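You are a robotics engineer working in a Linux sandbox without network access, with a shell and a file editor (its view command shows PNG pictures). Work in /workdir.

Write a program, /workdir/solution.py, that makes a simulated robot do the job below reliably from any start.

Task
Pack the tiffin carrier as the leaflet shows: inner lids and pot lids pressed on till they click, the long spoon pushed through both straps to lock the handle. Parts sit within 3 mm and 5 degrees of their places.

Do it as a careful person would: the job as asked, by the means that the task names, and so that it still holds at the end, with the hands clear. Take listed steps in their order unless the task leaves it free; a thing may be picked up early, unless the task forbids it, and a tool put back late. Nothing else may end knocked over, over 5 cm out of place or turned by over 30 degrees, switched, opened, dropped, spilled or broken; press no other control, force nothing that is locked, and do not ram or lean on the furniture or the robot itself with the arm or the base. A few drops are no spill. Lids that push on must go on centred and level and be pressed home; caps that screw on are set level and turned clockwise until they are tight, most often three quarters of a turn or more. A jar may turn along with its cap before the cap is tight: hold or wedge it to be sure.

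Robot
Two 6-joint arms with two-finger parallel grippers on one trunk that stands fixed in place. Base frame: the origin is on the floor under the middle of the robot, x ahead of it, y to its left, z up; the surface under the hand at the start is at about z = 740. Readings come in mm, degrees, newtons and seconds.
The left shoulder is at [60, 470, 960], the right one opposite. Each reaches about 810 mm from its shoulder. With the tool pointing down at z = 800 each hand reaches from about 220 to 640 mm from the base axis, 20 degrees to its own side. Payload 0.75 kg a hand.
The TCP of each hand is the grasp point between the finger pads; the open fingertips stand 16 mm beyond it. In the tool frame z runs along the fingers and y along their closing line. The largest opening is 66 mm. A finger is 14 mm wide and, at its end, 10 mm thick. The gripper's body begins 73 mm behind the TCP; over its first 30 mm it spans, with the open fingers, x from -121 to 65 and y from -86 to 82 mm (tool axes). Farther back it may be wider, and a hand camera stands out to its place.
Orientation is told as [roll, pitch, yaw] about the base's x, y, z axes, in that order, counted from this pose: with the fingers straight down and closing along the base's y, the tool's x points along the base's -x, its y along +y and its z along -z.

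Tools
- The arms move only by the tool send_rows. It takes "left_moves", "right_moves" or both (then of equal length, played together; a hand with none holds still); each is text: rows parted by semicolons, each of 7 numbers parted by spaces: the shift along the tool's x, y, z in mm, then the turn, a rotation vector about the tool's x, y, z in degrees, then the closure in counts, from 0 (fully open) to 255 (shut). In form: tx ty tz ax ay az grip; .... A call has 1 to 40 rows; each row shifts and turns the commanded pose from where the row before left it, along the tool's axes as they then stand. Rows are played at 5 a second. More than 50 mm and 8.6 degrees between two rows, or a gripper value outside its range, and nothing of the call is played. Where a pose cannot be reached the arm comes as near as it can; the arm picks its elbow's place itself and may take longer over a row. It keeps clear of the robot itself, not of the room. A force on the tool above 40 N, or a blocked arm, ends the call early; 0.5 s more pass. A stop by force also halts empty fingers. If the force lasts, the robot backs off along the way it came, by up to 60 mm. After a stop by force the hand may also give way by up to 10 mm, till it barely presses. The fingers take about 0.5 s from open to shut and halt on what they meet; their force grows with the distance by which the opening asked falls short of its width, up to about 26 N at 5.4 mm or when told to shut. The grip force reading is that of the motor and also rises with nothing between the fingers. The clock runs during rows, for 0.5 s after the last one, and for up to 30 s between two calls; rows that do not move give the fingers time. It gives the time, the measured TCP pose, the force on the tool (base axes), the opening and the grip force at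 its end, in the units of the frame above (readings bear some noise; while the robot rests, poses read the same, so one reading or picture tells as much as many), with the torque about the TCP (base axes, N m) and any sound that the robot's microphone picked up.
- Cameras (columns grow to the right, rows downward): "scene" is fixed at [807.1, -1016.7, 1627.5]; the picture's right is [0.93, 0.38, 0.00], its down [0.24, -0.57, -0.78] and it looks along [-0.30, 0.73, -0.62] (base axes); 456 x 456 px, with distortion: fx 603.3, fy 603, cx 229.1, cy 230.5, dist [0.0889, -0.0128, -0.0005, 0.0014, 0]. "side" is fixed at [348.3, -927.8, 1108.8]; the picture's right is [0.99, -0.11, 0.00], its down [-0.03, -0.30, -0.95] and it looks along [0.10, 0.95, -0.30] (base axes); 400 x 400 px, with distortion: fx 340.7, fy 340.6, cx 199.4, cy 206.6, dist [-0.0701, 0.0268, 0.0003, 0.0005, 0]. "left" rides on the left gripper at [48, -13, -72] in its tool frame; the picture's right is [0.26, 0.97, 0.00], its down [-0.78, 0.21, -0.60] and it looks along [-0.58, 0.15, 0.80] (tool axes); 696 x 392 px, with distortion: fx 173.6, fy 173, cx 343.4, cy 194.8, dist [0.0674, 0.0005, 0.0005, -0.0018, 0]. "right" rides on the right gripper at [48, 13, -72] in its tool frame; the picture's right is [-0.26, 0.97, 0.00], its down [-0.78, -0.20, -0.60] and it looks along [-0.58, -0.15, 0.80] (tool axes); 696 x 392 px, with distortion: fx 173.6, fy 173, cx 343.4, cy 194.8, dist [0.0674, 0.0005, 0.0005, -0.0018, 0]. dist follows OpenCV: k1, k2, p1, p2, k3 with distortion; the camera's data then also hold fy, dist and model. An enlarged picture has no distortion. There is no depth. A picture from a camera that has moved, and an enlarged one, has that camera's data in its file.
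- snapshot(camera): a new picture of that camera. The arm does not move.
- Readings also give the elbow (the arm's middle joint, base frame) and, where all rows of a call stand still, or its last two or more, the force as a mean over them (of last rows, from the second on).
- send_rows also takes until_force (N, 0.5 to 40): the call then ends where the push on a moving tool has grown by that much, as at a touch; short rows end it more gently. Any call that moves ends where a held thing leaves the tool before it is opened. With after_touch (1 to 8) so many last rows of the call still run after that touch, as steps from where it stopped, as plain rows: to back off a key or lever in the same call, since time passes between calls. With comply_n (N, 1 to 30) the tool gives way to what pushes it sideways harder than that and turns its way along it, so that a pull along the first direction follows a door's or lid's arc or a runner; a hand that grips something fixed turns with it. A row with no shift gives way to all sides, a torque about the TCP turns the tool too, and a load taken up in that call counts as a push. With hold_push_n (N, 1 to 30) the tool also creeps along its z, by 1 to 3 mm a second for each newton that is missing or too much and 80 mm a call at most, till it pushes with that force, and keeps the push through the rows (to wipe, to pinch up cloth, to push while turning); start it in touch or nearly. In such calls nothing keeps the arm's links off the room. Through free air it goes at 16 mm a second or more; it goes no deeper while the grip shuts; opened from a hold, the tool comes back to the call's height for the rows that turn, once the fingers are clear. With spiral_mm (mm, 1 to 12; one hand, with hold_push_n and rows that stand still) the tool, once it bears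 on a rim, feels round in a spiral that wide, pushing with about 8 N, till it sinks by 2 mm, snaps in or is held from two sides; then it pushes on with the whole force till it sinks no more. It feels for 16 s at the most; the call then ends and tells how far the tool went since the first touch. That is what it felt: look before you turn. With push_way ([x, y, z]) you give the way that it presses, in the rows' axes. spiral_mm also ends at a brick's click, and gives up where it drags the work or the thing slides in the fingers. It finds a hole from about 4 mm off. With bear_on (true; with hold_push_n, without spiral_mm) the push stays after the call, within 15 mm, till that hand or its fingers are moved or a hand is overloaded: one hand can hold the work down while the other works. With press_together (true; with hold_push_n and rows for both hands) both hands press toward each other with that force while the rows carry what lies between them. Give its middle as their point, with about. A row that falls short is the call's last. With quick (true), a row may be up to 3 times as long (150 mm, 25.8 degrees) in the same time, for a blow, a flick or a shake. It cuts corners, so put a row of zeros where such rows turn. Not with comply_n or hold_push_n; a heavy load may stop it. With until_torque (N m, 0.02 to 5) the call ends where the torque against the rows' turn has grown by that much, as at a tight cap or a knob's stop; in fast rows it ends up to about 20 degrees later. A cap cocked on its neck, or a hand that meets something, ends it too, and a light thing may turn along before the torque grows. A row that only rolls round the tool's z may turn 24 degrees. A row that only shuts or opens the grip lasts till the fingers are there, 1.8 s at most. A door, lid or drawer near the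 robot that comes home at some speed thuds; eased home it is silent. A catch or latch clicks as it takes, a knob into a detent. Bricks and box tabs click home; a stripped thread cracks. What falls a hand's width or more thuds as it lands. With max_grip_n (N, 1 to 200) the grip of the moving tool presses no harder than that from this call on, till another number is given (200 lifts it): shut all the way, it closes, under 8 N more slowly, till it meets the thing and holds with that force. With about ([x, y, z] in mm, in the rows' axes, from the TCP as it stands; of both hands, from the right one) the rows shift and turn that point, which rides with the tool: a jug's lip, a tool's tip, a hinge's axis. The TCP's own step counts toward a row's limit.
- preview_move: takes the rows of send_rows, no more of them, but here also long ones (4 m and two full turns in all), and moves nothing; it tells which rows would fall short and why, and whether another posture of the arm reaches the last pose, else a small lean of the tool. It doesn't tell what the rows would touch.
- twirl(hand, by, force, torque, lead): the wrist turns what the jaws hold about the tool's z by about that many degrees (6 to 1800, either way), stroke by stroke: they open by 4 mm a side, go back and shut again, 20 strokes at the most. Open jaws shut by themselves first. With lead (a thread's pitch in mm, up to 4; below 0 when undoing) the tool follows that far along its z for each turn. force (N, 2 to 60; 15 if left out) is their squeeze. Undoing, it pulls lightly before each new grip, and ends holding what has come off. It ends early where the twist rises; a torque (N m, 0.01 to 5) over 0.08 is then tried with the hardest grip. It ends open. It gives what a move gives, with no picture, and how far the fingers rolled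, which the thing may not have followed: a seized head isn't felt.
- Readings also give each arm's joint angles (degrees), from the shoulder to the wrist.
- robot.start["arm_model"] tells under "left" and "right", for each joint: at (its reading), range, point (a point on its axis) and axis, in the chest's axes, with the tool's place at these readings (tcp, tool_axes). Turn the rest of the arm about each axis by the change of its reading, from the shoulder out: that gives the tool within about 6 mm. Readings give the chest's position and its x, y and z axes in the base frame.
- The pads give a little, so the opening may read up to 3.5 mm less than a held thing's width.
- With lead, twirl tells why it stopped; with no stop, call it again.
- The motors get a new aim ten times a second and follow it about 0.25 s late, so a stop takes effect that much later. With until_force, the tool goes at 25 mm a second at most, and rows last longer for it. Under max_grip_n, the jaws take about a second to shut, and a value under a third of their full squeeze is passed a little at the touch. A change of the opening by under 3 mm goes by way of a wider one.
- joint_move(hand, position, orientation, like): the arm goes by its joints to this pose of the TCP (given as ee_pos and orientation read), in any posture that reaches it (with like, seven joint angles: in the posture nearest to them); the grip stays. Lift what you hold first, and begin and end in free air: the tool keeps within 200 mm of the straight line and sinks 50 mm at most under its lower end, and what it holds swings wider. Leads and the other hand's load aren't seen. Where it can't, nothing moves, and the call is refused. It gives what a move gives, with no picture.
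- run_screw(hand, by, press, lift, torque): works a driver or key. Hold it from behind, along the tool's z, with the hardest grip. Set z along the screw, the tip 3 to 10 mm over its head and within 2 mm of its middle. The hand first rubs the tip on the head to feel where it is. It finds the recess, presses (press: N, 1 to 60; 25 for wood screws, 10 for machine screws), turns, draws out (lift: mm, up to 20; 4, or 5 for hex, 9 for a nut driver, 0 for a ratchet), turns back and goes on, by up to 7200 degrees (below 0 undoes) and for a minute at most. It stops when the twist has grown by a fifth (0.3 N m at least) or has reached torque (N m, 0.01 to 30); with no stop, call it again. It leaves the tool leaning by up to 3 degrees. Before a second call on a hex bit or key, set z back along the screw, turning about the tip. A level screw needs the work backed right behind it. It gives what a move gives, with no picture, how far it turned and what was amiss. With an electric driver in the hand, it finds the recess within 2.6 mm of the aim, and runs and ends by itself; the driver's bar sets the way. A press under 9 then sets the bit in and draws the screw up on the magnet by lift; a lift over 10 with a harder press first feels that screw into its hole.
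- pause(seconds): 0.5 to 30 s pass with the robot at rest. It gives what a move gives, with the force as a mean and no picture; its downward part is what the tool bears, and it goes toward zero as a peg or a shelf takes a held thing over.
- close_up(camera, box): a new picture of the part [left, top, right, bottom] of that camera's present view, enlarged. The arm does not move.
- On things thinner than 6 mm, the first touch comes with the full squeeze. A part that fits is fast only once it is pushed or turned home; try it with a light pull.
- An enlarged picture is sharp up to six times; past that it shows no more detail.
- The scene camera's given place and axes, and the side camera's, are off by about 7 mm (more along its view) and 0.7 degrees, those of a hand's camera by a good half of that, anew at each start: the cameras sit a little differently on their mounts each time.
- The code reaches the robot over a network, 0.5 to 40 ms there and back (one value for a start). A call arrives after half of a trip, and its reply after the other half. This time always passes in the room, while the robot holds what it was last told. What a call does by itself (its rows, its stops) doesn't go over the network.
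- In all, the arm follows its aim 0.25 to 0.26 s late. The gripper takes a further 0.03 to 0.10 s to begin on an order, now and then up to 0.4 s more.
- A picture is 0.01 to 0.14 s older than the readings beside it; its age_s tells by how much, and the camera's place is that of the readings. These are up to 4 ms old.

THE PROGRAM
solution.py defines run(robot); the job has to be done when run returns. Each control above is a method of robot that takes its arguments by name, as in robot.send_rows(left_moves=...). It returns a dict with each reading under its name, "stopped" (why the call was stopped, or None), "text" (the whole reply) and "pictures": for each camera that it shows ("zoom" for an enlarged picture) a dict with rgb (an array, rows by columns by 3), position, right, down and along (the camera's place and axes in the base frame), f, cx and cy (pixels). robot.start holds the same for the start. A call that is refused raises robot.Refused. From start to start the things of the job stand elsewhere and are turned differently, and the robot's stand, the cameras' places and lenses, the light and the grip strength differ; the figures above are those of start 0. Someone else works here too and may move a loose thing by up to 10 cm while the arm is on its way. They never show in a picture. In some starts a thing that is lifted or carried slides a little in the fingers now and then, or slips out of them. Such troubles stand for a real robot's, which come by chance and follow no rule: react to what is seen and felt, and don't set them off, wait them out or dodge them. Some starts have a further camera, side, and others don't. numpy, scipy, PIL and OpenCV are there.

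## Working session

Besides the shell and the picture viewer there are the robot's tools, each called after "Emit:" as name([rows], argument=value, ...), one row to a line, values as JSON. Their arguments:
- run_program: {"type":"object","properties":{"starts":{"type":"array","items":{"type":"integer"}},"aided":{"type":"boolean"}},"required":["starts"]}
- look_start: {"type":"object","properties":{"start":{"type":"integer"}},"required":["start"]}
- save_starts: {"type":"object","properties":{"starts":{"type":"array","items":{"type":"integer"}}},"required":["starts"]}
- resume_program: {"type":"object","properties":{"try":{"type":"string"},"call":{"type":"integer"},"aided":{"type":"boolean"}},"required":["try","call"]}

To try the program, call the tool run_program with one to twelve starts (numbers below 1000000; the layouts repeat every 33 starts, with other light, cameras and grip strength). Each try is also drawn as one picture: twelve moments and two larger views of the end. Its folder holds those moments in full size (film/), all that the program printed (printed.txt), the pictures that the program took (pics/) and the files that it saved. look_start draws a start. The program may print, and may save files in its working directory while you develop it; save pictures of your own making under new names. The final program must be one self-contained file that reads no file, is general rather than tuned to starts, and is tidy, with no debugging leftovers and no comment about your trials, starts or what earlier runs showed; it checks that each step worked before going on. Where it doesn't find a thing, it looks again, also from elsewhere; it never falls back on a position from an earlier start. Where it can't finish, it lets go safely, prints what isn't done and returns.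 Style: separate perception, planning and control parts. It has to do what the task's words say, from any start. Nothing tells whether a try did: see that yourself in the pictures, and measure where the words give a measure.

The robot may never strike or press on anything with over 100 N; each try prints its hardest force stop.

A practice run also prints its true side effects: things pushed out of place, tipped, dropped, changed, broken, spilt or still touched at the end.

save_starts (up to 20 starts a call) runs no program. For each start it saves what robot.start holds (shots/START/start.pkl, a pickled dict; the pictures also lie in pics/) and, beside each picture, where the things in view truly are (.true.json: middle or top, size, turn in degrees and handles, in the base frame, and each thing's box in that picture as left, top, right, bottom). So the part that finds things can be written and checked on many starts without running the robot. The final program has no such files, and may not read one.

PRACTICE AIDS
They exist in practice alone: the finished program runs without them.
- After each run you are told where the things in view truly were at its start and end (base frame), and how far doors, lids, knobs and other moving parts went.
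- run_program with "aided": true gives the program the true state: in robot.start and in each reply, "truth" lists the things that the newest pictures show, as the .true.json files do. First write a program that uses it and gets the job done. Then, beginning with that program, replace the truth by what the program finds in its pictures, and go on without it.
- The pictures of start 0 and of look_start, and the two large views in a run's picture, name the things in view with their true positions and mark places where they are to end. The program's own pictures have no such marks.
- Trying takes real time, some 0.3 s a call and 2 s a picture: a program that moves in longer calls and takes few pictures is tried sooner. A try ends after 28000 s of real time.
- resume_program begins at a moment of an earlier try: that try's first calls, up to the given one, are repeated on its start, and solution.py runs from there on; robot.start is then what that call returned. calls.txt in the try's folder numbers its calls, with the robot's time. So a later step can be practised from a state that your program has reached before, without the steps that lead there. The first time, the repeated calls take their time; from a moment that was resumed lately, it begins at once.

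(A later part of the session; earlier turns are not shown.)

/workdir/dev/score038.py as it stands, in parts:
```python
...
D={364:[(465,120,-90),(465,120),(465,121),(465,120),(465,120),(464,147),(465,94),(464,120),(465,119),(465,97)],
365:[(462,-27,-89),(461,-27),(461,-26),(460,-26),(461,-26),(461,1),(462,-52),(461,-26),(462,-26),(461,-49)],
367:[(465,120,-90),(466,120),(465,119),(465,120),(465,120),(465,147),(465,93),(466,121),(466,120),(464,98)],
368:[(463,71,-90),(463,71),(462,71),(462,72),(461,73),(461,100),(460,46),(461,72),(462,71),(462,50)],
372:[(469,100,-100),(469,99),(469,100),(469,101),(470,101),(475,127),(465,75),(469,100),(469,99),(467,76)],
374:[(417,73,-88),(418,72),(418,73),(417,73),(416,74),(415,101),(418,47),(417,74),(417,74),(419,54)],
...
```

View /workdir/runs/038_start374/film.png

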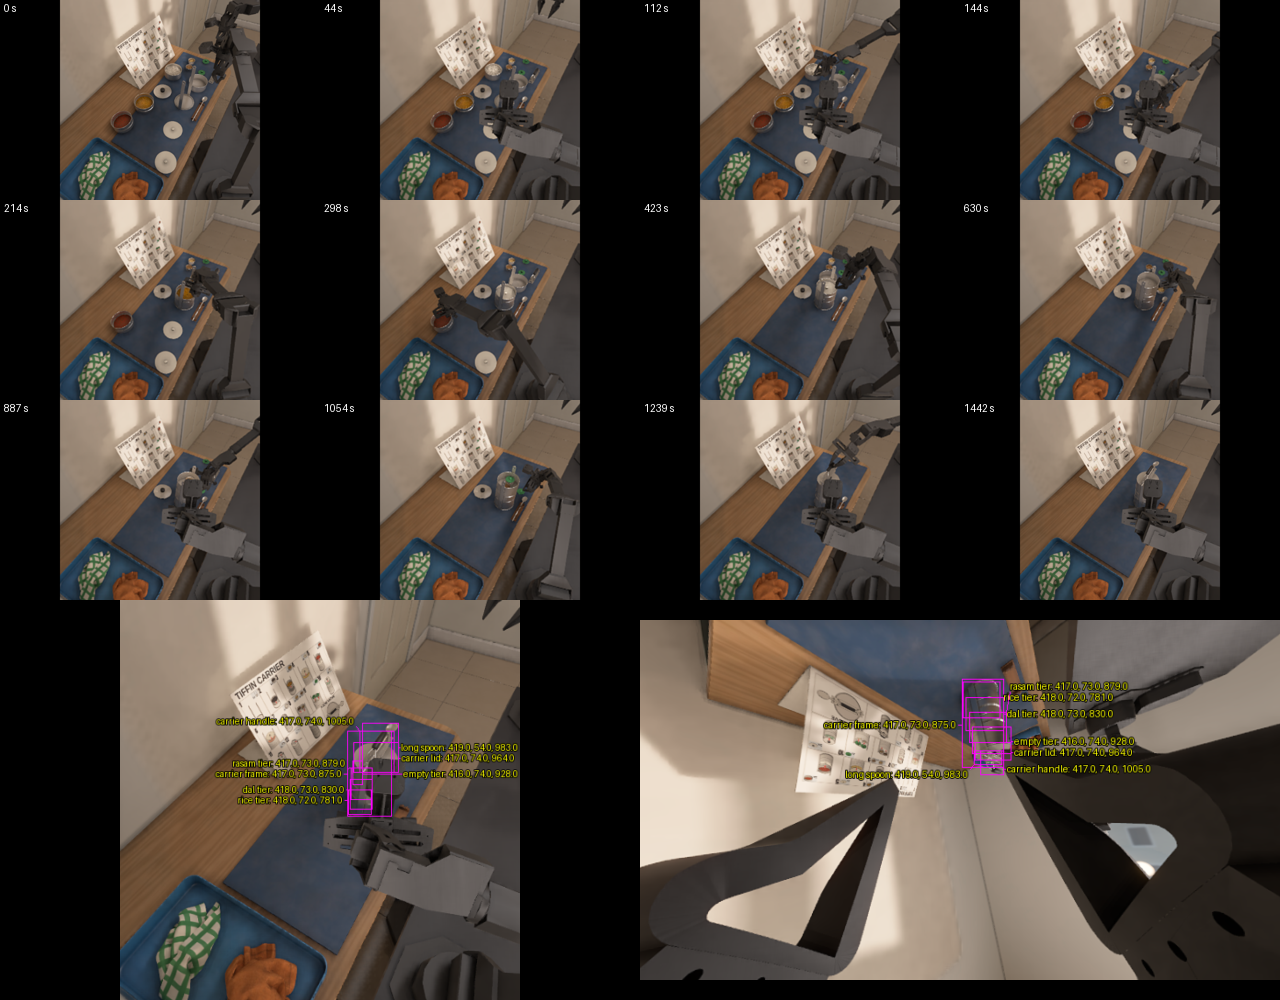

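```bash
cd /workdir; cat >> dev/score038.py <<'EOF'
print('signed (along straps toward bowl, across)')
E=[]
for s,r in D.items():
    f=np.array(r[0][:2]); a=np.radians(r[0][2]); u=np.array([np.cos(a),np.sin(a)]); v=np.array([-u[1],u[0]])
    e=np.array([[(np.array(p)-f-k*u)@u,(np.array(p)-f-k*u)@v] for p,k in zip(r[1:],AT)]); E.append(e)
    print(s,' '.join('%4.1f,%4.1f |'%tuple(x) for x in e))
E=np.array(E); print('mean',' '.join('%4.1f,%4.1f |'%tuple(x) for x in E.mean(0))); print('sd  ',' '.join('%4.1f,%4.1f |'%tuple(x) for x in E.std(0)))
EOF
python3 dev/score038.py; sed -n 283,330p src/b_things.py; sed -n 290,325p src/e_planning.py; for s in 368 372 374; do echo == $s; cat runs/038_start$s/printed.txt; tail -n 45 runs/038_start$s/calls.txt | cut -c1-150; done
```

```text
        rice     dal   rasam   empty   spice  cashew     lid  handle   spoon  | relative to the part below: dal rasam empty spice cashew lid
364       0.0     1.0     0.0     0.0     1.0     0.7     1.0     1.0     1.0  |  1.0  1.0  0.0  1.0  0.7  1.0
365       1.0     1.4     2.2     1.4     1.4     1.8     1.4     1.0     1.4  |  1.0  1.0  1.0  0.6  0.9  0.0
367       1.0     1.0     0.0     0.0     0.3     0.3     1.4     1.0     1.0  |  1.4  1.0  0.0  0.3  0.3  1.4
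368       0.0     1.0     1.4     2.8     3.0     3.4     2.2     1.0     1.4  |  1.0  1.0  1.4  0.3  1.0  1.0
372       1.0     0.0     1.0     1.4     1.5     1.4     0.0     1.0     3.0  |  1.0  1.0  1.0  0.5  0.5  1.4
374       1.4     1.0     0.0     1.4     1.7     0.7     1.0     1.0     3.2  |  1.0  1.0  1.4  0.3  1.1  1.0
377       1.0     2.2     1.4     1.0     0.6     0.6     1.0     0.0     1.1  |  1.4  1.0  1.0  0.6  0.6  0.0
382       1.0     1.0     1.4     1.0     1.7     1.2     1.0     1.4     1.4  |  0.0  1.0  1.0  2.0  0.7  0.0
385       0.0     1.0     1.0     1.0     0.5     1.6     1.0     1.0     1.5  |  1.0  0.0  1.4  1.5  0.8  1.4
386       1.0     1.0     2.2     1.4     1.4     0.6     1.0     0.0     1.7  |  0.0  1.4  1.0  2.7  0.9  1.0
390       1.0     1.0     1.0     1.0     0.3     0.3     1.4     1.0     1.0  |  0.0  0.0  1.4  1.0  1.0  1.0
391       0.0     0.0     0.0     1.4     1.1     1.9     1.0     1.0     1.0  |  0.0  0.0  1.4  0.7  0.7  1.0
signed (along straps toward bowl, across)
364  0.0, 0.0 | -1.0, 0.0 |  0.0, 0.0 |  0.0, 0.0 | -0.3,-1.0 | -0.7,-0.0 | -0.0,-1.0 |  1.0,-0.0 |  1.0,-0.0 |
365 -0.0,-1.0 | -1.0,-1.0 | -1.0,-2.0 | -1.0,-1.0 | -1.3,-0.5 | -1.7,-0.4 | -1.0,-1.0 | -1.0, 0.0 | -0.0,-1.4 |
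367  0.0, 1.0 |  1.0,-0.0 |  0.0, 0.0 |  0.0, 0.0 | -0.3, 0.0 |  0.3,-0.0 | -1.0, 1.0 |  0.0, 1.0 | -0.0,-1.0 |
368  0.0, 0.0 | -0.0,-1.0 | -1.0,-1.0 | -2.0,-2.0 | -2.3,-2.0 | -1.7,-3.0 | -1.0,-2.0 | -0.0,-1.0 | -1.0,-1.0 |
372  1.0, 0.2 |  0.0, 0.0 | -1.0,-0.2 | -1.2, 0.8 | -0.9, 1.2 | -1.4, 0.4 |  0.0, 0.0 |  1.0, 0.2 |  2.0, 2.2 |
374  1.0, 1.0 |  0.0, 1.0 |  0.0, 0.0 | -1.0,-1.0 | -1.4,-1.0 | -0.7, 0.1 | -1.0, 0.0 | -1.0, 0.0 | -2.9, 1.3 |
377 -1.0, 0.0 | -2.0,-1.0 | -1.0,-1.0 | -0.0,-1.0 | -0.3,-0.5 |  0.3,-0.5 | -0.0,-1.0 |  0.0, 0.0 |  1.0,-0.4 |
382  1.0,-0.0 |  1.0,-0.0 |  1.0,-1.0 | -0.0,-1.0 |  1.7, 0.0 | -0.7,-1.0 | -0.0,-1.0 |  1.0, 1.0 |  1.0, 1.0 |
385  0.0, 0.0 | -0.1, 1.0 | -0.1, 1.0 | -1.0,-0.1 |  0.4, 0.3 | -1.5, 0.5 |  0.1,-1.0 | -1.0,-0.1 |  1.3,-0.8 |
386 -0.0, 1.0 | -0.0, 1.0 |  1.0, 2.0 |  1.0, 1.0 | -1.3,-0.5 |  0.3, 0.5 |  1.0, 0.0 |  0.0, 0.0 | -1.0, 1.4 |
390  1.0,-0.0 |  1.0,-0.0 |  1.0,-0.0 | -0.0,-1.0 | -0.3, 0.0 |  0.3,-0.0 |  1.0,-1.0 |  1.0,-0.0 | -0.0,-1.0 |
391  0.0, 0.0 |  0.0, 0.0 |  0.0, 0.0 | -1.0,-1.0 | -0.4,-1.1 | -1.7,-0.9 | -1.0, 0.0 | -1.0, 0.0 | -1.0, 0.3 |
mean  0.2, 0.2 | -0.1, 0.0 | -0.1,-0.2 | -0.5,-0.5 | -0.6,-0.4 | -0.7,-0.4 | -0.2,-0.6 | -0.0, 0.1 |  0.0, 0.1 |
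sd    0.6, 0.5 |  0.9, 0.7 |  0.8, 1.0 |  0.8, 0.8 |  1.0, 0.8 |  0.8, 0.9 |  0.7, 0.8 |  0.8, 0.5 |  1.3, 1.1 |
    return next((thing for thing in things if thing.name == name), None)


@dataclass
class Step:
    """One step of the leaflet: a thing, its seat in the frame's axes, and the tier or frame that it goes `into`.

    A lid that clicks names the thing that it `closes`. What strays by more than the `slack` is set in again.
    """
    name: str
    kind: str
    seat: np.ndarray
    into: str
    closes: str = None
    slack: float = 1.6


def leaflet():
    """The steps in their order. One that comes twice is checked again, after a lid was pressed on."""
    rice, dal, rasam, empty, lid = FRAME_FLOOR + TIER_PITCH * np.arange(5)
    pots = empty + TIER_FLOOR
    pot_lids = pots + POT_HEIGHT - POT_PLUG
    dal_tier = Step("dal tier", "tier", shift(z=dal), "rice tier")
    rasam_tier = Step("rasam tier", "tier", shift(z=rasam), "dal tier")
    cashew_lid = Step("cashew pot's lid", "pot lid", shift(POT_AT, 0, pot_lids), "empty tier", "cashew pot", 1.2)
    return [
        Step("rice tier", "tier", shift(z=rice), "frame"),
        dal_tier,
        Step("dal tier's inner lid", "inner lid", shift(z=dal + TIER_LEDGE), "dal tier", "dal tier"),
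        dal_tier,
        rasam_tier,
        Step("rasam tier's inner lid", "inner lid", shift(z=rasam + TIER_LEDGE), "rasam tier", "rasam tier"),
        rasam_tier,
        Step("empty tier", "tier", shift(z=empty), "rasam tier"),
        Step("cashew pot", "pot", shift(POT_AT, 0, pots), "empty tier"),
        Step("spice pot", "pot", shift(-POT_AT, 0, pots), "empty tier"),
        cashew_lid,
        Step("spice pot's lid", "pot lid", shift(-POT_AT, 0, pot_lids), "empty tier", "spice pot", 1.2),
        cashew_lid,
        Step("carrier lid", "carrier lid", shift(z=lid), "empty tier"),
        Step("handle", "handle", shift(z=lid + LID_HEIGHT), "frame", slack=4.5),
        Step("spoon", "spoon", shift(SPOON_HOME, 0, STRAP_HOLE), "frame", slack=1.2),
    ]


@lru_cache(maxsize=None)
def finger_hulls(opening):
    """The two fingers, in the tool's axes."""
            transfers = [Transfer(self.thing, best_plan(here, self.places(spot, [FROM_ABOVE])), spot) for spot in spots]
            yield from sorted((t for t in transfers if t.plan.side), key=lambda t: -t.plan.rating)[:3]


def seat_of(step, things):
    """A step's seat. A lid goes where its vessel is; all else shares a little of the stray of the tier that it goes into."""
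    frame, seat = called(things, "frame").pose, step.seat.copy()
    packed = {thing.name: thing for thing in things if thing.packed}
    if step.closes in packed and not packed[step.closes].closed:
        seat[:2, 3] = apply(inv(frame), packed[step.closes].place)[:2]
    elif step.into in packed:
        seat[:2, 3] += 0.3 * apply(inv(frame), packed[step.into].place)[:2]
    return frame @ seat


def stray_of(step, things):
    """How far a step's thing is beside its place in the frame or, less strictly, in the tier; the holes guide the spoon."""
    thing, tier = (apply(inv(called(things, "frame").pose), called(things, name).place)[:2] for name in (step.name, step.into))
    off = (thing - step.seat[:2, 3]) * [1, step.kind != "spoon"]
    return max(norm(off), norm(off - tier) - 0.5)


def side_view(room, side, frame):
    """The tool's pose in which its camera sees the spoon's bowl and the near strap from the side, square to the shaft."""
    aimed = DOWN @ turn("y", rad(12)) @ shift(-17, -13 if side == "right" else 13, -75)
    angles = rad(list(itertools.product((45, 30, 15, -15, -30, -45), range(0, 360, 30))))
    poses = frame @ shift(80, 0, STRAP_HOLE) @ turn("x", angles[:, 0]) @ turn("z", angles[:, 1]) @ aimed
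    ratings = merit(side, room.for_hand(side, poses, WIDE_OPEN)[:, None], poses[:, None])
    return poses[np.argmax(ratings + 6 * np.abs(angles[:, 0]))]


def thing_for(step, things):
    """Of like things, the one nearest to the frame goes first."""
    fitting = [thing for thing in things if not thing.packed and thing.name in (step.name, step.kind)]
    return min(fitting, key=lambda thing: norm(thing.place - called(things, "frame").place), default=None)

== 368
The carrier is packed.
961 1349.0 s close_up
962 1350.2 s send_rows
963 1351.2 s send_rows
964 1351.2 s close_up
965 1351.3 s close_up
966 1351.4 s close_up
967 1355.0 s send_rows
968 1355.9 s send_rows
969 1356.0 s close_up
970 1356.0 s close_up
971 1356.1 s close_up
972 1356.2 s close_up
973 1359.2 s close_up
974 1359.2 s close_up
975 1359.3 s close_up
976 1360.2 s send_rows
977 1360.9 s send_rows
978 1361.7 s send_rows
979 1362.6 s send_rows
980 1362.7 s close_up
981 1362.7 s close_up
982 1362.8 s close_up
983 1364.0 s send_rows
984 1364.9 s send_rows
985 1365.0 s close_up
986 1365.0 s close_up
987 1365.1 s close_up
988 1366.2 s send_rows
989 1366.3 s close_up
990 1366.3 s close_up
991 1366.4 s close_up
992 1367.4 s send_rows
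993 1368.1 s send_rows
994 1368.9 s send_rows
995 1369.7 s send_rows
996 1370.6 s send_rows
997 1371.6 s send_rows
998 1373.7 s send_rows
999 1379.1 s send_rows
1000 1379.2 s close_up
1001 1379.2 s close_up
1002 1379.3 s close_up
1003 1379.4 s close_up
1004 1389.5 s send_rows
1005 1390.4 s send_rows
== 372
rice tier: the rice tier does not show as it was held
rice tier: stopped in row 7 (right hand): the held thing left the tool; the commanded pose is now the measured one
rasam tier: the rasam tier is not where it was
spoon: the spoon does not show as it was held
The carrier is packed.
1235 1742.5 s send_rows
1236 1743.3 s send_rows
1237 1744.2 s send_rows
1238 1745.1 s send_rows
1239 1745.8 s send_rows
1240 1746.5 s send_rows
1241 1747.2 s send_rows
1242 1747.9 s send_rows
1243 1748.8 s send_rows
1244 1751.0 s send_rows
1245 1757.5 s send_rows
1246 1757.5 s close_up
1247 1757.5 s close_up
1248 1757.5 s close_up
1249 1757.6 s close_up
1250 1762.9 s send_rows
1251 1762.9 s close_up
1252 1763.0 s close_up
1253 1763.0 s close_up
1254 1763.0 s close_up
1255 1768.5 s send_rows
1256 1774.3 s send_rows
1257 1774.3 s close_up
1258 1778.3 s send_rows
1259 1779.2 s send_rows
1260 1780.1 s send_rows
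1261 1781.0 s send_rows
1262 1781.7 s send_rows
1263 1782.4 s send_rows
1264 1784.0 s send_rows
1265 1785.0 s send_rows
1266 1785.7 s send_rows
1267 1786.4 s send_rows
1268 1787.1 s send_rows
1269 1787.8 s send_rows
1270 1788.5 s send_rows
1271 1789.4 s send_rows
1272 1791.5 s send_rows
1273 1798.4 s send_rows
1274 1798.4 s close_up
1275 1798.4 s close_up
1276 1798.5 s close_up
1277 1798.5 s close_up
1278 1808.2 s send_rows
1279 1809.1 s send_rows
== 374
empty tier: the empty tier is not where it was
The carrier is packed.
967 1375.8 s send_rows
968 1376.8 s send_rows
969 1377.5 s send_rows
970 1378.2 s send_rows
971 1378.9 s send_rows
972 1379.6 s send_rows
973 1380.3 s send_rows
974 1381.3 s send_rows
975 1383.4 s send_rows
976 1389.2 s send_rows
977 1389.2 s close_up
978 1389.2 s close_up
979 1389.2 s close_up
980 1389.2 s close_up
981 1395.0 s send_rows
982 1395.0 s close_up
983 1395.1 s close_up
984 1395.1 s close_up
985 1395.2 s close_up
986 1400.4 s send_rows
987 1406.5 s send_rows
988 1406.5 s close_up
989 1410.3 s send_rows
990 1411.2 s send_rows
991 1412.3 s send_rows
992 1413.2 s send_rows
993 1414.0 s send_rows
994 1414.7 s send_rows
995 1415.6 s send_rows
996 1416.5 s send_rows
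997 1417.2 s send_rows
998 1417.9 s send_rows
999 1418.7 s send_rows
1000 1419.4 s send_rows
1001 1420.1 s send_rows
1002 1420.8 s send_rows
1003 1421.7 s send_rows
1004 1423.8 s send_rows
1005 1429.6 s send_rows
1006 1429.6 s close_up
1007 1429.6 s close_up
1008 1429.6 s close_up
1009 1429.7 s close_up
1010 1440.7 s send_rows
1011 1441.7 s send_rows
```

```bash
cd /workdir; python3 - <<'EOF'
import glob
for d in sorted(glob.glob('runs/038_start*')):
    L=[l.split() for l in open(d+'/calls.txt') if l[0].isdigit()]
    T=[float(l[1]) for l in L]; K=[l[3] for l in L]
    out=[]; 
    for i in range(len(L)):
        if T[i]<T[-1]-330: continue
        gap=T[i]-T[i-1]
        c='.' if K[i]=='send_rows' else 'P' if K[i] in('close_up','snapshot') else '?'
        if gap>4: out.append('[%d]'%gap)
        out.append(c)
    print(d[-3:],int(T[-1]),''.join(out)); print()
EOF
sed -n '/^class Table/,$p' src/d_finding.py | sed -n '/def see(/,/def locate/p'; sed -n '/^class Target/,/^def /p' src/c_perception.py; grep -n '"bowl"' src/*.py
```

```text
364 1200 ........P[5].P.......[10]...[6].PP.P........P[4].PP.PPPP...PPPP.....PP.PP.......PPPP[7]..[4].P.PPPP[30]..[5].PP.P........P[7].PP.PPPP...PPPP............PPPP[6]..[6].PP.P........P[8].PP..PPPP[4].................PPPP[5]....[4].PP.P........P[6].PPPP[4]..PPPPPPP....PPP..PPP.PPP..PPP..PPPPPPP....PPP..PPP.PPP.......[6].PPPP[10]..

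365 1326 ........PPPP............PPPP[7]..[5].PP.P........P[7].PP.PPPP...PPPP[4].....PP...PPPP[7]..[4].P.PPPP[28]..[9].PP.P........P[7].PP.PPPP...PPPP.......PPPP[6]..[5].PP.P........P[7].PP[4]..PPPP...............PPPP[5]..[6].PP.P........P[6].PPPP[4]..PPPPPPP....PPP..PPP..PPPPPPP....PPP..PPP.PPP..PPP..PPPPPPP....PPP..PPP.PPP......[5].PPPP[4].PPPP[8]..

367 1262 .PPPP[8]..[5].PP.P........P[6].PP.PPPP...PPPP.......PPPP[5]..[4].PP.P........P[8].PP..PPPP...................PPPP[5]....[4].PP.P........P[6].PPPP[4]..PPPPPPP....PPP..PPP.PPP..PPP..PPPPPPP....PPP..PPP.PPP........[6].PPPP[5].PPPP[5].[5].P...............[7].PPPP[5].PPPP[5].[6].P..............[7].PPPP[5].PPPP[6].[5].P..............[7].PPPP[11]..

368 1390 ......P[5].PP.PPPP...PPPP.....PP...PPPP[7]..[6].P.PPPP........PPPP.......PPPP[6]..[4].P.PPPP........PPPP............PPPP[7]..[6].PP.P........P[6].PP.PPPP...PPPP.................PPPP[5].[4]...[7].PP.P........P[11]..PP[4]..PPPP.............PPPP[5]..[5].PP.P........P[6].PPPP..PPPPPPP....PPP..PPP.PPP..PPP..PPPPPPP....PPP..PPP.PPP.......[5].PPPP[10]..

372 1809 ..PPPPPPP....PPP..PPP.PPP..PPPP[7].[5].P.......[9]...P.P.P.P.P.P.P.P..P.P.P.P.P.P.P.P.[30].[4].P.P........P[5].PPPP[6]..PPPPPPP....PPP..PPP.PPP..PPP..PPPPPPP....PPP..PPP.PPP.......[6].PPPP[6].PPPP[5].[5].P...............[7].PPPP[5].PPPP[6].[5].P..............[6].PPPP[5].PPPP[5].[5].P...............[6].PPPP[9]..

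374 1441 [9]..[5].PP.P........P[6].PP.PPPP...PPPP............PPPP[12]...P.PPPP[6]....[7].PP.P........P[11]..PP[4]..PPPP.......................PPPP[4]..[4].PP.P........P[5].PPPP[4]..PPPPPPP....PPP..PPP..PPPPPPP....PPP..PPP..PPPPPPP....PPP..PPP.PPP..PPP..PPPPPPP....PPP..PPP.PPP........[7].PPPP[5].PPPP[5].[5].P..............[5].PPPP[5].PPPP[5].[6].P................[5].PPPP[11]..

377 1250 ......PPPP[7]..[4].PP.P.............P.P.P.P.P.P.P.P..P.P.P.P.P.P.P.P.[23].[6].P.P........P[11]..PP[4]..PPPP..............PPPP[5]..[4].PP.P........P[5].PPPP[4]..PPPP[8]PPP....PPP..PPP.PPP..PPP..PPPPPPP....PPP..PPP.PPP........[4].PPPP[4].PPPP[5].[4].P..............[4].PPPP[5].PPPP[5].[4].P...............[4].PPPP[5].PPPP[8]..

382 1520 .[6].P.PPPP........PPPP.......PPPP[7]...P.PPPP........PPPP.......PPPP[7]..[4].P.PPPP........PPPP.......PPPP[7]..[5].PP.P........P[6].PP.PPPP...PPPP............PPPP[9]...P.PPPP........PPPP............PPPP[5]..[4].PP.P........P[6].PP[4]..PPPP...........PPPP[5]....[4].PP.P........P[6].PPPP[4]..PPPPPPP....PPP..PPP.PPP..PPP..PPPPPPP....PPP..PPP.PPP........[5].PPPP[9]..

385 1658 [8]...P.PPPP........PPPP.......PPPP[9]..[5].PP.P........P[6].PP.PPPP...PPPP............PPPP[7].[4]...[7].PP.P........P[12]..PP[4]..PPPP.............PPPP[4]..[5].PP.P........P[5].PPPP[4]..PPPPPPP....PPP..PPP.PPP..PPP..PPPPPPP....PPP..PPP.PPP.......[5].PPPP[5].PPPP[5].[5].P.............[5].PPPP[5].PPPP[5].[6].P..............[5].PPPP[4].PPPP[10]..

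386 1516 ...PPPP[7].....P.PPPP........PPPP.......PPPP[7]...P.PPPP........PPPP......................PPPP[7].....P.PPPP[8].....P.PPPP[8]....[4].PP.P........P[5].PP.PPPP...PPPP.......PPPP[6].....PP.P........P[6].PP[4]..PPPP.............PPPP[4]..[4].PP.P........P[8].PPPP..PPPPPPP....PPP..PPP.PPP..PPP..PPPPPPP....PPP..PPP.PPP........[5].PPPP[8]..

390 1272 [6].P.PPPP........PPPP.......PPPP[8]...P.PPPP[8]..[6].PP.P........P[6].PP.PPPP...PPPP............PPPP[7]..[6].PP.P........P[7].PP[4]..PPPP...........PPPP[5]....[4].PP.P........P[6].PPPP[4]..PPPPPPP....PPP..PPP.PPP..PPP..PPPPPPP....PPP..PPP.PPP........[5].PPPP[5].PPPP[5].[5].P...............[5].PPPP[5].PPPP[5].[6].P...............[5].PPPP[10]..

391 1314 [4].P.......[7]...[7].PP.P........P[6].PP.PPPP[4]...PPPP.....PP...PPPP[7]...P.PPPP[8]..[6].PP.P........P[6].PP.PPPP...PPPP............PPPP[7]..[4].PP.P........P[7].PP[4]..PPPP...........PPPP[5]....[4].PP.P........P[5].PPPP[10]..PPPP[9]PPP....PPP..PPPP[9]PPP....PPP..PPP..PPPPPPP....PPP..PPP.PPP..PPP..PPPPPPP....PPP..PPP.PPP.......[5].PPPP[9]..

    def see(self, views, thing, spread, pivot=None, watches=(), guesses=()):
        """Brings a thing's pose up to date, given how far off it may be; returns its target.

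        With watches, the thing is at the carrier, and that is fitted along with it.
        """
        views, pivot = [*views, *watches], thing.shape.height * UP / 2 if pivot is None else pivot
        target = follow(views, [(thing.shape, np.eye(4))], thing.pose, spread, self.blockers(thing), pivot, guesses)
        if watches and not target.absent:
            self.fit_parts(views, thing, [target, *(watch.model for watch in watches)], search=False)
        if target.found:
            thing.pose = target.pose()
        return target

    def see_bowl(self, views, spoon, seat):
        """Finds by its bowl how far the spoon sticks out, if it lies in both holes near its seat; tells whether it does."""
        targets = [Target([(SHAPES["bowl"], np.eye(4))], shift(z=-1.6) @ seat @ turn("x", roll), [4, 1, 1, 6, 0, 0])
                   for roll in rad(np.arange(-79, 90, 22.5))]
        for target in targets:
            fit(views, [target], self.blockers(spoon))
        best = max(targets, key=lambda target: target.agreement)
        found = best.found and best.agreement > 0.72
        if found:
            spoon.pose = best.pose()
        return found

    def locate(self, watch):
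class Target(Unknown):
    """A rigid group of (shape, pose) parts. With a parent, it rides on that target and starts in its axes."""

    def __init__(self, parts, start, spread, pivot=(0, 0, 0), parent=None):
        super().__init__(np.r_[spread[:3], rad(spread[3:])])
        self.parts, self.start, self.parent = parts, start, parent
        self.to_pivot, self.from_pivot = shift(*pivot), shift(*np.negative(pivot))
        self.seen = self.agreement = 0.0

    def pose(self):
        own = self.start @ self.to_pivot @ twist(self.error) @ self.from_pivot
        return self.parent.pose() @ own if self.parent else own

    def in_camera(self, view):
        return inv(view.camera()) @ self.pose()

    def bodies(self, view):
        T = self.in_camera(view)
        return [(shape, T @ part) for shape, part in self.parts]

    def edges(self, view, others):
        """The edges that show past other bodies: points, tangents and outward ways in the camera's axes, and looks.

        Where an edge lies against another body it is left out.
        """
        own = self.bodies(view)
        parts = [silhouette(shape.edges, T) for shape, T in own]
        rows, owners = np.concatenate(parts), np.repeat(np.arange(len(own)), [len(part) for part in parts])
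        shown = view.shows(rows[:, :3], others, own)
        for k, (shape, T) in enumerate([*own, *others]):
            for hull in shape.hulls:
                shown[shown] = (owners[shown] == k) | (np.abs(hull.distance(apply(inv(T), rows[shown, :3]))) > 2.0)
        return rows[shown]

    @property
    def support(self):
        return self.seen * self.agreement

    @property
    def found(self):
        return self.seen >= 20 and self.agreement > 0.6

    @property
    def absent(self):
        return self.seen >= 40 and self.agreement < 0.45


class Fingers(Target):
    """The fingertips, whose place in the picture tells how the camera sits on the hand."""

    def __init__(self):
        super().__init__([], np.eye(4), np.zeros(6))

    def in_camera(self, view):
        return inv(view.mount())

    def edges(self, view, others):
        return silhouette(finger_edges(view.opening), self.in_camera(view))


def silhouette(edges, T):
src/b_things.py:258:    "fallen handle": fallen_handle_shape(), "bowl": bowl_shape(),
src/d_finding.py:402:        targets = [Target([(SHAPES["bowl"], np.eye(4))], shift(z=-1.6) @ seat @ turn("x", roll), [4, 1, 1, 6, 0, 0])
```

```bash
cd /workdir; sed -n '/^def merit/,/^def place_options/p' src/e_planning.py; sed -n '/^def transfer_for/,/^def clearing/p' src/e_planning.py | head -60; sed -n '/^def entry_ways/,/^$/p' src/e_planning.py; sed -n '/def see_carrier/,/def see(/p' src/d_finding.py; sed -n '/def fit_parts/,/^$/p' src/d_finding.py; grep -n "UNREACHABLE\|AMPLE\|ROUTE_ROOM" src/*.py | head -20; sed -n 8,22p src/b_things.py; cat dev/plan2.py; cat dev/build.sh; ls dev
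```

```text
def merit(side, room, poses):
    """Rates ways (last axis) by their least clearance and by how easy they are on the arm; the hand is best upright."""
    q, (_, lean, rise) = inverse(side, poses), np.moveaxis(poses[..., -1, 2, :3], -1, 0)
    strain = np.maximum(0, 62 - deg(q[..., 2])).max(-1) / 8 + np.maximum(0, 35 - deg(q[..., 4])).max(-1) / 8
    tightest = room.min(-1)
    ease = 6 * np.log(np.maximum(tightest, -1) + 1.3) + 3 * np.minimum(tightest + 1, 0)
    return np.where((tightest > -5) & (rise < -0.4), ease - strain - 0.4 * q[..., -1, 5]**2 - 3.2 * lean**2, UNREACHABLE)


BACK_OFF, LIFT = 80.0, 38.0
FROM_ABOVE = np.outer([LIFT, 20, 0], UP)
# How far beside its seat and how high over it a thing begins its way in.
ENTRIES = {"tier": (130, 30), "carrier lid": (130, 28), "inner lid": (130, 38), "pot": (115, 64), "pot lid": (115, 44),
           "handle": (65, 42)}


def entry_ways(step, frame):
    """The ways of a thing to its seat, as shifts from the seat in the base frame.

    The spoon comes along the straps' line, the handle from any side, and all else across that line, and then down.
    """
    along, across = upright(frame)[:3, :2].T
    if step.kind == "spoon":
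        return [np.outer([175, 130, 80, 40, 0], along)]
    aside, rise = ENTRIES[step.kind]
    rise = max(rise, 50 - step.seat[2, 3]) * UP
    sides = [across, -across] + [along, -along] * (step.kind == "handle")
    return [np.r_[np.outer([1, 0.8, 0.63, 0.48, 0.35, 0.23, 0.11, 0], aside * side) + rise, np.outer([0.6, 0.3, 0], rise)]
            for side in sides]


def shifted(poses, way):
    """Each pose moved by each shift of a way, or of a way of its own."""
    out = np.repeat(poses[:, None], np.shape(way)[-2], axis=1)
    out[..., :3, 3] += way
    return out


@dataclass
class Options:
    """A hand's poses for each turn of a thing, with their ratings and the ways that lead to them."""
    poses: np.ndarray
    ratings: np.ndarray
    ways: np.ndarray


def pick_options(room, side, lying_at, shape, grasp):
    """Options to take a thing from the table: in along the fingers or else from above, and out upwards."""
    meant = lying_at @ shape.symmetries() @ grasp.pose
    grasped, above = room.grounded(meant), np.outer([55, LIFT, 20, 0], UP)
    along = -np.array([BACK_OFF, 45, 20, 0])[:, None] * grasped[:, None, :3, 2]
    poses = np.concatenate([shifted(grasped, above[:-1]), shifted(grasped, along)], axis=1)
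    clearance = room.for_hand(side, poses.reshape(-1, 4, 4), grasp.open_to, slack=0 if grasp.seats else 2).reshape(poses.shape[:2])
    slanting, steep = (merit(side, clearance[:, way], poses[:, way]) for way in ([1, 2, 3, 4, 5, 6], [0, 1, 2, 6]))
    raised = (grasped - meant)[:, 2, 3]
    ratings = np.maximum(slanting, steep - 4) - 0.8 * raised - 6 * np.maximum(raised - 7, 0)
    return Options(meant, ratings, np.where((steep - 4 > slanting)[:, None, None], above, along))


def place_options(room, side, seat, thing, hold, opening, ways):
def transfer_for(step, thing, things, board, tried):
    """The next transfer of a step's thing: to its seat, or to a spot from which it gets there more safely."""
    planner = Planner(things, board, thing, tried)
    onward = to_seat(planner, step, things)
    if thing.kind == "fallen handle":
        return planner.righting()
    if thing.packed:
        return Transfer(thing, best_plan(planner.picks_in_carrier(entry_ways(step, called(things, "frame").pose)), onward))
    direct = Transfer(thing, best_plan(planner.picks(thing.pose), onward))
    if direct.plan.rating < GOOD_PLAN:
        relay = planner.relay(planner, onward)
        if relay.plan.rating > direct.plan.rating + 4:
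            return relay
    return direct


class Router:
    """Finds a clear way between two tool poses by growing two trees of moves towards each other.

    An empty hand moves by its joints. A `load` (a shape and its pose in the tool's axes) is kept
    level: the hand only shifts and turns about the vertical, and keeps it low over free board where it can.
    """

    def __init__(self, room, side, A, B, opening, load=None):
        self.room, self.side, self.opening, self.load = room, side, opening, load
        self.random, self.slack = np.random.default_rng(0), 2 - min(joint_margin(side, A), 0)
        if load is None:
            self.scale = np.array([500, 500, 400, 200, 200, 100.0])
            self.ends = inverse(side, np.array([A, B])) * self.scale
            self.low, self.high = JOINT_LOW * self.scale, JOINT_HIGH * self.scale
        else:
            x, y, z, w = Rotation.from_matrix(B[:3, :3] @ A[:3, :3].T).as_quat()
            change = inverse(side, B) - inverse(side, A)
            expected = change[0] - change[5] - 0.5 * change[3]
            swing = expected + wrap(2 * np.arctan2(z, w) - expected)
            self.attitudes = A, turn("z", -swing) @ B
            self.ends = np.array([[*A[:3, 3], 0, 0], [*B[:3, 3], 120 * swing, 30]])
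            self.low = self.ends.min(0) - [150, 150, 0, 120, 0]
            self.low[2] = A[2, 3] - least((A @ load[1])[None], load[0].hulls)[0] + LOAD_CRUISE + ROUTE_ROOM
            self.high = self.ends.max(0) + [100, 150, 150, 120, 0]
        self.end_rooms, self.wanted = self.clearances(self.poses(self.ends)), ROUTE_ROOM

    def poses(self, states):
        if self.load is None:
            return forward(self.side, states / self.scale)
        T = turn("z", states[:, 3] / 120) @ blend(*self.attitudes, states[:, 4] / 30)
        T[:, :3, 3] = states[:, :3]
        return T

    def clearances(self, poses):
        """For each pose, the hand's room, the room of its load, and the height to spare."""
        room = self.room.for_hand(self.side, poses, self.opening, ROUTE_ROOM, self.slack)
        if self.load is None:
            return np.c_[room, poses[:, 2, 3] - CRUISE]
        shape, carried = self.load[0], poses @ self.load[1]
        return np.c_[room, self.room.for_thing(shape, carried, ROUTE_ROOM), least(carried, shape.hulls) - LOAD_CRUISE]

    def stretch(self, a, b):
        """The states from a towards b, as far as they are clear, and whether they reach b.

def entry_ways(step, frame):
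    """The ways of a thing to its seat, as shifts from the seat in the base frame.

    def see_carrier(self, views, *apart):
        """Brings the carrier's pose up to date, as this hand sees it, without the help of the things `apart`."""
        top = self.carrier_top()
        start = at(upright(self.frame.pose), [*apply(self.frame.pose, top)[:2], BOARD_TOP])
        target = follow(views, self.carrier_parts(*apart), start, [3, 3, 2, 0.3, 0.3, 1.5], self.around_carrier(*apart), top)
        if target.found:
            self.move_carrier(target.pose())
        return target

    def search_carrier(self, finder):
        """Looks for the carrier all over the board, by its topmost rim."""
        parts = self.carrier_parts()
        shape, part = max((p for p in parts if p[0] in (SHAPES["frame"], SHAPES["tier"])), key=lambda p: p[1][2, 3])
        level = SOUGHT["tier" if shape is SHAPES["tier"] else "frame"].level
        for _, place, _ in finder.outline_peaks(shape, level, BOARD_TOP + part[2, 3] + level, [], 4):
            targets = [Target(parts, shift(*place, BOARD_TOP) @ turn("z", yaw_of(self.frame.pose) + swing), [3, 3, 1, 0.3, 0.3, 6])
                       for swing in rad([0, 15, -15, 30, -30])]
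            views = best_views(finder.views, targets[0], 5)
            for target in targets:
                fit(views, [target])
            best = max(targets, key=lambda target: target.agreement)
            if best.found:
                self.move_carrier(best.pose())
                return True
        return False

    def see(self, views, thing, spread, pivot=None, watches=(), guesses=()):
    def fit_parts(self, views, apart, along=(), search=True):
        """Fits the frame and the stray of each packed thing from it, `along` with other targets and cameras' models.

src/e_planning.py:9:AMPLE, ROUTE_ROOM = 14.0, 24.0
src/e_planning.py:11:UNREACHABLE, ROOMY_PICK, GOOD_PLAN, FINE_PLAN = -99.0, 8.0, 15.0, 23.0
src/e_planning.py:83:    def for_hand(self, side, poses, opening, limit=AMPLE, slack=0.0):
src/e_planning.py:85:        room = np.full(len(poses), UNREACHABLE)
src/e_planning.py:100:    def for_thing(self, shape, poses, limit=AMPLE):
src/e_planning.py:116:    return np.where((tightest > -5) & (rise < -0.4), ease - strain - 0.4 * q[..., -1, 5]**2 - 3.2 * lean**2, UNREACHABLE)
src/e_planning.py:173:    drawbacks = (AMPLE - room.for_thing(thing.shape, starts)) / 2 + (distances - distances.min()) / 60
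src/e_planning.py:185:    rating: float = UNREACHABLE
src/e_planning.py:206:        if pick.ratings.max() > UNREACHABLE / 2:
src/e_planning.py:210:            total = np.where(weaker > UNREACHABLE / 2, 1.2 * weaker + 0.8 * stronger - grasp.cost - 0.5 * swing, UNREACHABLE)
src/e_planning.py:238:            drawback = 2 * self.tried.count((side, grasp)) - UNREACHABLE * (final and not grasp.seats)
src/e_planning.py:400:            self.low[2] = A[2, 3] - least((A @ load[1])[None], load[0].hulls)[0] + LOAD_CRUISE + ROUTE_ROOM
src/e_planning.py:402:        self.end_rooms, self.wanted = self.clearances(self.poses(self.ends)), ROUTE_ROOM
src/e_planning.py:413:        room = self.room.for_hand(self.side, poses, self.opening, ROUTE_ROOM, self.slack)
src/e_planning.py:417:        return np.c_[room, self.room.for_thing(shape, carried, ROUTE_ROOM), least(carried, shape.hulls) - LOAD_CRUISE]
src/e_planning.py:426:        growth = np.maximum(0.12, (self.wanted - self.end_rooms) / 130) * self.wanted / ROUTE_ROOM
src/e_planning.py:485:        if self.end_rooms[:, 0].min() <= UNREACHABLE:
src/e_planning.py:489:            self.wanted = ROUTE_ROOM / 2
src/g_job.py:249:        if options.ratings[best] < UNREACHABLE / 2:

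BOARD_TOP, TABLE_TOP = 750.0, 740.0
BOARD_HALF = np.array([430.0, 175.0])
STRAP_AT, STRAP_HALF, STRAP_TOP, STRAP_HOLE = 61.5, 9.0, 250.0, 236.0
FRAME_FLOOR, TIER_PITCH, TIER_HEIGHT, TIER_FLOOR, TIER_LEDGE = 4.0, 49.0, 54.0, 4.0, 31.0
POT_AT, POT_HEIGHT, POT_PLUG = 26.7, 25.0, 3.0
LID_HEIGHT = 28.0
HANDLE_GRIP = 46.5
SPOON_TIP, SPOON_BOWL, SPOON_DEPTH, SPOON_HOME = -100.0, 78.0, 6.0, 22.0
SPOON_ON_REST = shift(17, 0, 19)
# The handle fallen over the edge of its plate, and tipped only so far that it drops back onto the plate.
HANDLE_FALLEN = shift(0, 24, 0.3) @ turn("x", rad(97)) @ shift(y=16)
HANDLE_TIPPED = shift(y=-16) @ turn("x", rad(20)) @ shift(y=16)


exec(open('/workdir/dev/pv.py').read())
def layout(n):
    tr={}
    for f in sorted(glob.glob('shots/%d/**/*.true.json'%n,recursive=True)):
        d=json.load(open(f)); d=d if isinstance(d,list) else d.get('things',d)
        for t in d: tr[(t['name'],tuple(t['centre']))]=t
    return true_things(list(tr.values()))
if __name__=='__main__':
  for n in eval(sys.argv[1]):
    things,B=layout(n); fr=called(things,'frame'); t0=time.time(); fr.packed=True
    if fr.pose[:3,0]@(SHOULDER['right']-fr.place)<0: fr.pose=fr.pose@turn('z',np.pi)
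    out=[]; steps=list({s.name:s for s in leaflet()}.values())
    for i,st in enumerate(steps):
      for k in range(4):
        th=thing_for(st,things)
        if not th: out.append('?'); things.append(Thing(st.name,st.kind,fr.pose@st.seat,True)); break
        t=clearing(things,B,steps[i:]) or transfer_for(st,th,things,B,[]); p=t.plan
        s='%s%.0f'%((p.side or '-')[0],p.rating)+('t%.0f'%deg(lean_of(p.pick@DOWN)) if p.side and lean_of(p.pick@DOWN)>.72 else '')
        if t.spot is not None: out.append('[%s%s>%d,%d]'%('' if t.thing is th else t.thing.name[:9]+' ',s,*t.spot[:2,3])); t.thing.pose=t.spot
        else: out.append(s); th.pose=fr.pose@st.seat; th.packed=True; break
    print(n,' '.join(out),'%.0fs'%(time.time()-t0),flush=True)
#!/bin/bash
cd /workdir; cat src/[a-g]_*.py > solution.py
if [ "$1" = dev ]; then head -2 dev/truthworld.py >> solution.py; cat dev/logger.py $2 >> solution.py; fi
python3 -c "exec(open('solution.py').read())"
build.sh
c1.py
c2.py
cal1.pkl
cal1.py
cal2.pkl
cal2.py
calib.pkl
data.py
det0.pkl
det0.py
det1.py
drops.py
drops_spoon.py
e1.py
e10.py
e2.py
e3.py
e4.py
e5.py
e6.py
e7.py
e8.py
e9.py
ed.py
ev.py
ev2.py
fing2.pkl
fing2.py
fing3.py
fing4.py
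finger.pkl
fingerfit.py
fit0.py
fric.py
fric2.py
insp.py
kin0.py
lag.py
lag2.py
layouts.py
lg.sh
logger.py
maps.py
mini.py
mont.py
plan2.py
plan_test.py
prof.py
pv.py
rect.py
rel.py
rep.py
route_test.py
routes.py
score038.py
short.py
show.py
sp.py
stiff.py
tab.py
truthworld.py
xlib.py
```

```bash
cd /workdir; sed -n '/^class Arm:/,$p' src/f_control.py; sed -n '/^class Router/,$p' src/e_planning.py
```

```text
class Arm:
    """Moves one hand to true poses, making up for its soft joints' sag and play, and takes its pictures."""
    PLAY = rad([0.12, 0.78, 0.4, 0.13, 0.18, 0.13])
    STIFFNESS = deg([2000, 4500, 2300, 900, 1200, 300])

    def __init__(self, link, side):
        self.link, self.side = link, side
        self.model = ArmModel(side, inv(link.tool(side)) @ camera_pose(link.robot.start["pictures"][side]))
        self.command, self.sag, self.lead, self.closure = self.joints, np.zeros(6), np.zeros(6), 0
        self.aimed = self.joints

    @property
    def joints(self):
        return inverse(self.side, self.link.tool(self.side))

    @property
    def pose(self):
        return self.model.tool(self.joints)

    @property
    def width(self):
        return self.link.readings[self.side + "_grip_width"]

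    def send(self, commands):
        poses = forward(self.side, np.array([self.command, *commands]))
        steps = [untwist(inv(A) @ B) for A, B in zip(poses[:-1], poses[1:])]
        rows = [" ".join(f"{v:.4f}" for v in (*step[:3], *deg(step[3:]))) + f" {self.closure}" for step in steps]
        for first in range(0, len(rows), 40):
            stopped = self.link.play(self.side, rows[first:first + 40])
            if stopped:
                self.command = self.aimed = self.joints
                raise Mishap(stopped)
            self.command = commands[min(first + 40, len(rows)) - 1]
            if "out of reach" in self.link.readings["text"]:
                self.fall_short()

    def fall_short(self):
        """The robot has cut a move short: takes up its command where the hand is."""
        short = separation(forward(self.side, self.command - self.sag - self.lead), self.link.tool(self.side))[0]
        self.command, self.aimed = self.joints + self.sag + self.lead, self.joints
        if short > 8:
            raise Mishap(f"the {self.side} hand doesn't get where it was sent")

    def drive(self, path):
        """Runs through joint angles, leading each joint by its play in the way that it turns."""
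        commands = []
        for q in path:
            change = q - self.aimed
            self.lead = self.lead + np.clip(np.abs(change) / rad(0.12), 0, 1) * (np.sign(change) * self.PLAY - self.lead)
            self.aimed = q
            commands.append(q + self.lead + self.sag)
        self.send(commands)

    def move(self, *poses, speed=32):
        """Moves through free air, and learns from where the hand ends how the joints sag."""
        self.aimed = begun = self.joints
        self.lead = np.clip(self.command - begun - self.sag, -self.PLAY, self.PLAY)
        self.sag = self.command - begun - self.lead
        self.drive(self.model.joints(paced([self.pose, *poses], speed)))
        turned = np.abs(self.joints - begun)
        gain = np.select([turned > rad(3), turned > rad(0.15)], [0.8, 0.4], 0.25)
        self.sag = self.sag + gain * (self.aimed - self.joints)

    def glide(self, goal, way, distances):
        """Closes in on a pose by short moves, each of which mends the sideways error of the last."""
        for distance in distances:
            self.move(shift(*way * distance) @ goal, speed=4)

    def bear(self, goal, force=0.0):
        """Goes to a pose while in touch with something, and bears down on it with a force (N)."""
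        q = self.model.joints(goal)
        aim = q - force * jacobian(self.side, q, goal[:3, 3])[2] / self.STIFFNESS
        size = separation(forward(self.side, aim), forward(self.side, self.aimed))[0]
        self.drive(np.linspace(self.aimed, aim, int(size / 2.5) + 2)[1:])

    def relax(self):
        """Stops pushing any way, so that the hand stays where it is when it lets go."""
        self.aimed, self.lead = self.joints, np.zeros(6)
        self.send([self.aimed + self.sag])

    def sink(self, goal, height):
        """Goes down to a pose from a height over it, unless the hand is held up; returns the height that is left."""
        for aim in np.arange(height, -6, -6):
            self.bear(shift(z=aim) @ goal)
            if self.pose[2, 3] - goal[2, 3] > aim + 5:
                break
        return self.pose[2, 3] - goal[2, 3]

    def grip(self, opening):
        self.closure = int(round(np.interp(opening, [0, 10, 17, 33, 49, 66], [255, 220, 190, 128, 64, 0])))
        self.send([self.command])

    def snap(self, points=None):
        return self.link.picture(self.side, self.pose @ self.model.mount(), points)

    def look(self, points=None):
        return View(self.snap(points), self.model, max(self.width, 0))
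class Router:
    """Finds a clear way between two tool poses by growing two trees of moves towards each other.

    An empty hand moves by its joints. A `load` (a shape and its pose in the tool's axes) is kept
    level: the hand only shifts and turns about the vertical, and keeps it low over free board where it can.
    """

    def __init__(self, room, side, A, B, opening, load=None):
        self.room, self.side, self.opening, self.load = room, side, opening, load
        self.random, self.slack = np.random.default_rng(0), 2 - min(joint_margin(side, A), 0)
        if load is None:
            self.scale = np.array([500, 500, 400, 200, 200, 100.0])
            self.ends = inverse(side, np.array([A, B])) * self.scale
            self.low, self.high = JOINT_LOW * self.scale, JOINT_HIGH * self.scale
        else:
            x, y, z, w = Rotation.from_matrix(B[:3, :3] @ A[:3, :3].T).as_quat()
            change = inverse(side, B) - inverse(side, A)
            expected = change[0] - change[5] - 0.5 * change[3]
            swing = expected + wrap(2 * np.arctan2(z, w) - expected)
            self.attitudes = A, turn("z", -swing) @ B
            self.ends = np.array([[*A[:3, 3], 0, 0], [*B[:3, 3], 120 * swing, 30]])
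            self.low = self.ends.min(0) - [150, 150, 0, 120, 0]
            self.low[2] = A[2, 3] - least((A @ load[1])[None], load[0].hulls)[0] + LOAD_CRUISE + ROUTE_ROOM
            self.high = self.ends.max(0) + [100, 150, 150, 120, 0]
        self.end_rooms, self.wanted = self.clearances(self.poses(self.ends)), ROUTE_ROOM

    def poses(self, states):
        if self.load is None:
            return forward(self.side, states / self.scale)
        T = turn("z", states[:, 3] / 120) @ blend(*self.attitudes, states[:, 4] / 30)
        T[:, :3, 3] = states[:, :3]
        return T

    def clearances(self, poses):
        """For each pose, the hand's room, the room of its load, and the height to spare."""
        room = self.room.for_hand(self.side, poses, self.opening, ROUTE_ROOM, self.slack)
        if self.load is None:
            return np.c_[room, poses[:, 2, 3] - CRUISE]
        shape, carried = self.load[0], poses @ self.load[1]
        return np.c_[room, self.room.for_thing(shape, carried, ROUTE_ROOM), least(carried, shape.hulls) - LOAD_CRUISE]

    def stretch(self, a, b):
        """The states from a towards b, as far as they are clear, and whether they reach b.

        Near an end of the route, each clearance may be as small as it is there.
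        """
        states = np.linspace(a, b, int(norm(b - a) / 16) + 2)
        away = norm(states[:, None] - self.ends, axis=2)[..., None]
        growth = np.maximum(0.12, (self.wanted - self.end_rooms) / 130) * self.wanted / ROUTE_ROOM
        needed = np.minimum(self.wanted, (self.end_rooms + growth * away).min(1)) - 2
        for i in range(1, len(states), 10):
            blocked = (self.clearances(self.poses(states[i:i + 10])) < needed[i:i + 10]).any(1)
            if blocked.any():
                return states[:i + blocked.argmax()], False
        return states, True

    def search(self):
        trees = [[[end]] for end in self.ends]
        for attempt in range(400):
            near = self.ends[0] + self.random.random() * (self.ends[1] - self.ends[0])
            aim = near + self.random.normal(size=len(near)) * min(60 + 4 * attempt, 250)
            aim = self.ends[1] if attempt == 0 else np.clip(aim, self.low, self.high)
            branches = {}
            for k in (attempt % 2, 1 - attempt % 2):
                branch = min(trees[k], key=lambda path: norm(path[-1] - aim))
                states, arrived = self.stretch(branch[-1], aim)
                aim = states[-1] if arrived else states[max(len(states) - 2, 0)]
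                branches[k] = branch + [aim]
                trees[k].append(branches[k])
            if arrived:
                return branches[0] + branches[1][::-1][1:]
        return None

    @staticmethod
    def sampled(path):
        return np.concatenate([path[:1], *(np.linspace(a, b, int(norm(b - a) / 10) + 2)[1:] for a, b in zip(path[:-1], path[1:]))])

    def cost(self, path):
        states = self.sampled(path)
        weights = np.ones(len(states))
        if self.load is not None:
            weights += self.room.peril(self.load[0], (self.poses(states) @ self.load[1])[:, :3, 3])
        return norm(np.diff(states, axis=0), axis=1) @ (weights[1:] + weights[:-1]) / 2 + 6 * len(path)

    def detour(self, a, b):
        """A random way from a to b: straight, or for a load often with a corner, which is often a low one."""
        if self.load is None or self.random.random() < 0.25:
            return [a, b]
        corner = a + self.random.uniform(0, 1) * (b - a) + self.random.normal(size=5) * self.random.uniform(0, 70) * [1, 1, 0.5, 0.3, 0]
        corner[2] = self.low[2] if self.random.random() < 0.5 else max(corner[2], self.low[2])
        return [a, corner, b]

    def improve(self, path):
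        """Replaces random stretches of a path by cheaper ones."""
        cost = self.cost(path)
        for _ in range(40 if self.load is None else 500):
            along = np.r_[0, np.cumsum(norm(np.diff(path, axis=0), axis=1) + 1e-6)]
            cut = np.sort(np.clip(self.random.uniform(-0.2, 1.2, 2), 0, 1)) * along[-1]
            way = self.detour(*(np.array([np.interp(s, along, c) for c in np.transpose(path)]) for s in cut))
            other = [p for p, s in zip(path, along) if s < cut[0]] + way + [p for p, s in zip(path, along) if s > cut[1]]
            other_cost = self.cost(other)
            if other_cost < cost - 1 and all(self.stretch(a, b)[1] for a, b in zip(way[:-1], way[1:])):
                path, cost = other, other_cost
        return path

    def route(self):
        """The tool's poses along the way, with its corners rounded, or None if there is none."""
        if self.end_rooms[:, 0].min() <= UNREACHABLE:
            return None
        path = self.search()
        if path is None:
            self.wanted = ROUTE_ROOM / 2
            path = self.search()
        if path is None:
            return None
        states = self.sampled(self.improve(path))
        for _ in range(2):
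            states[1:-1] = (states[:-2] + 2 * states[1:-1] + states[2:]) / 4
        return self.poses(states[1:])
```

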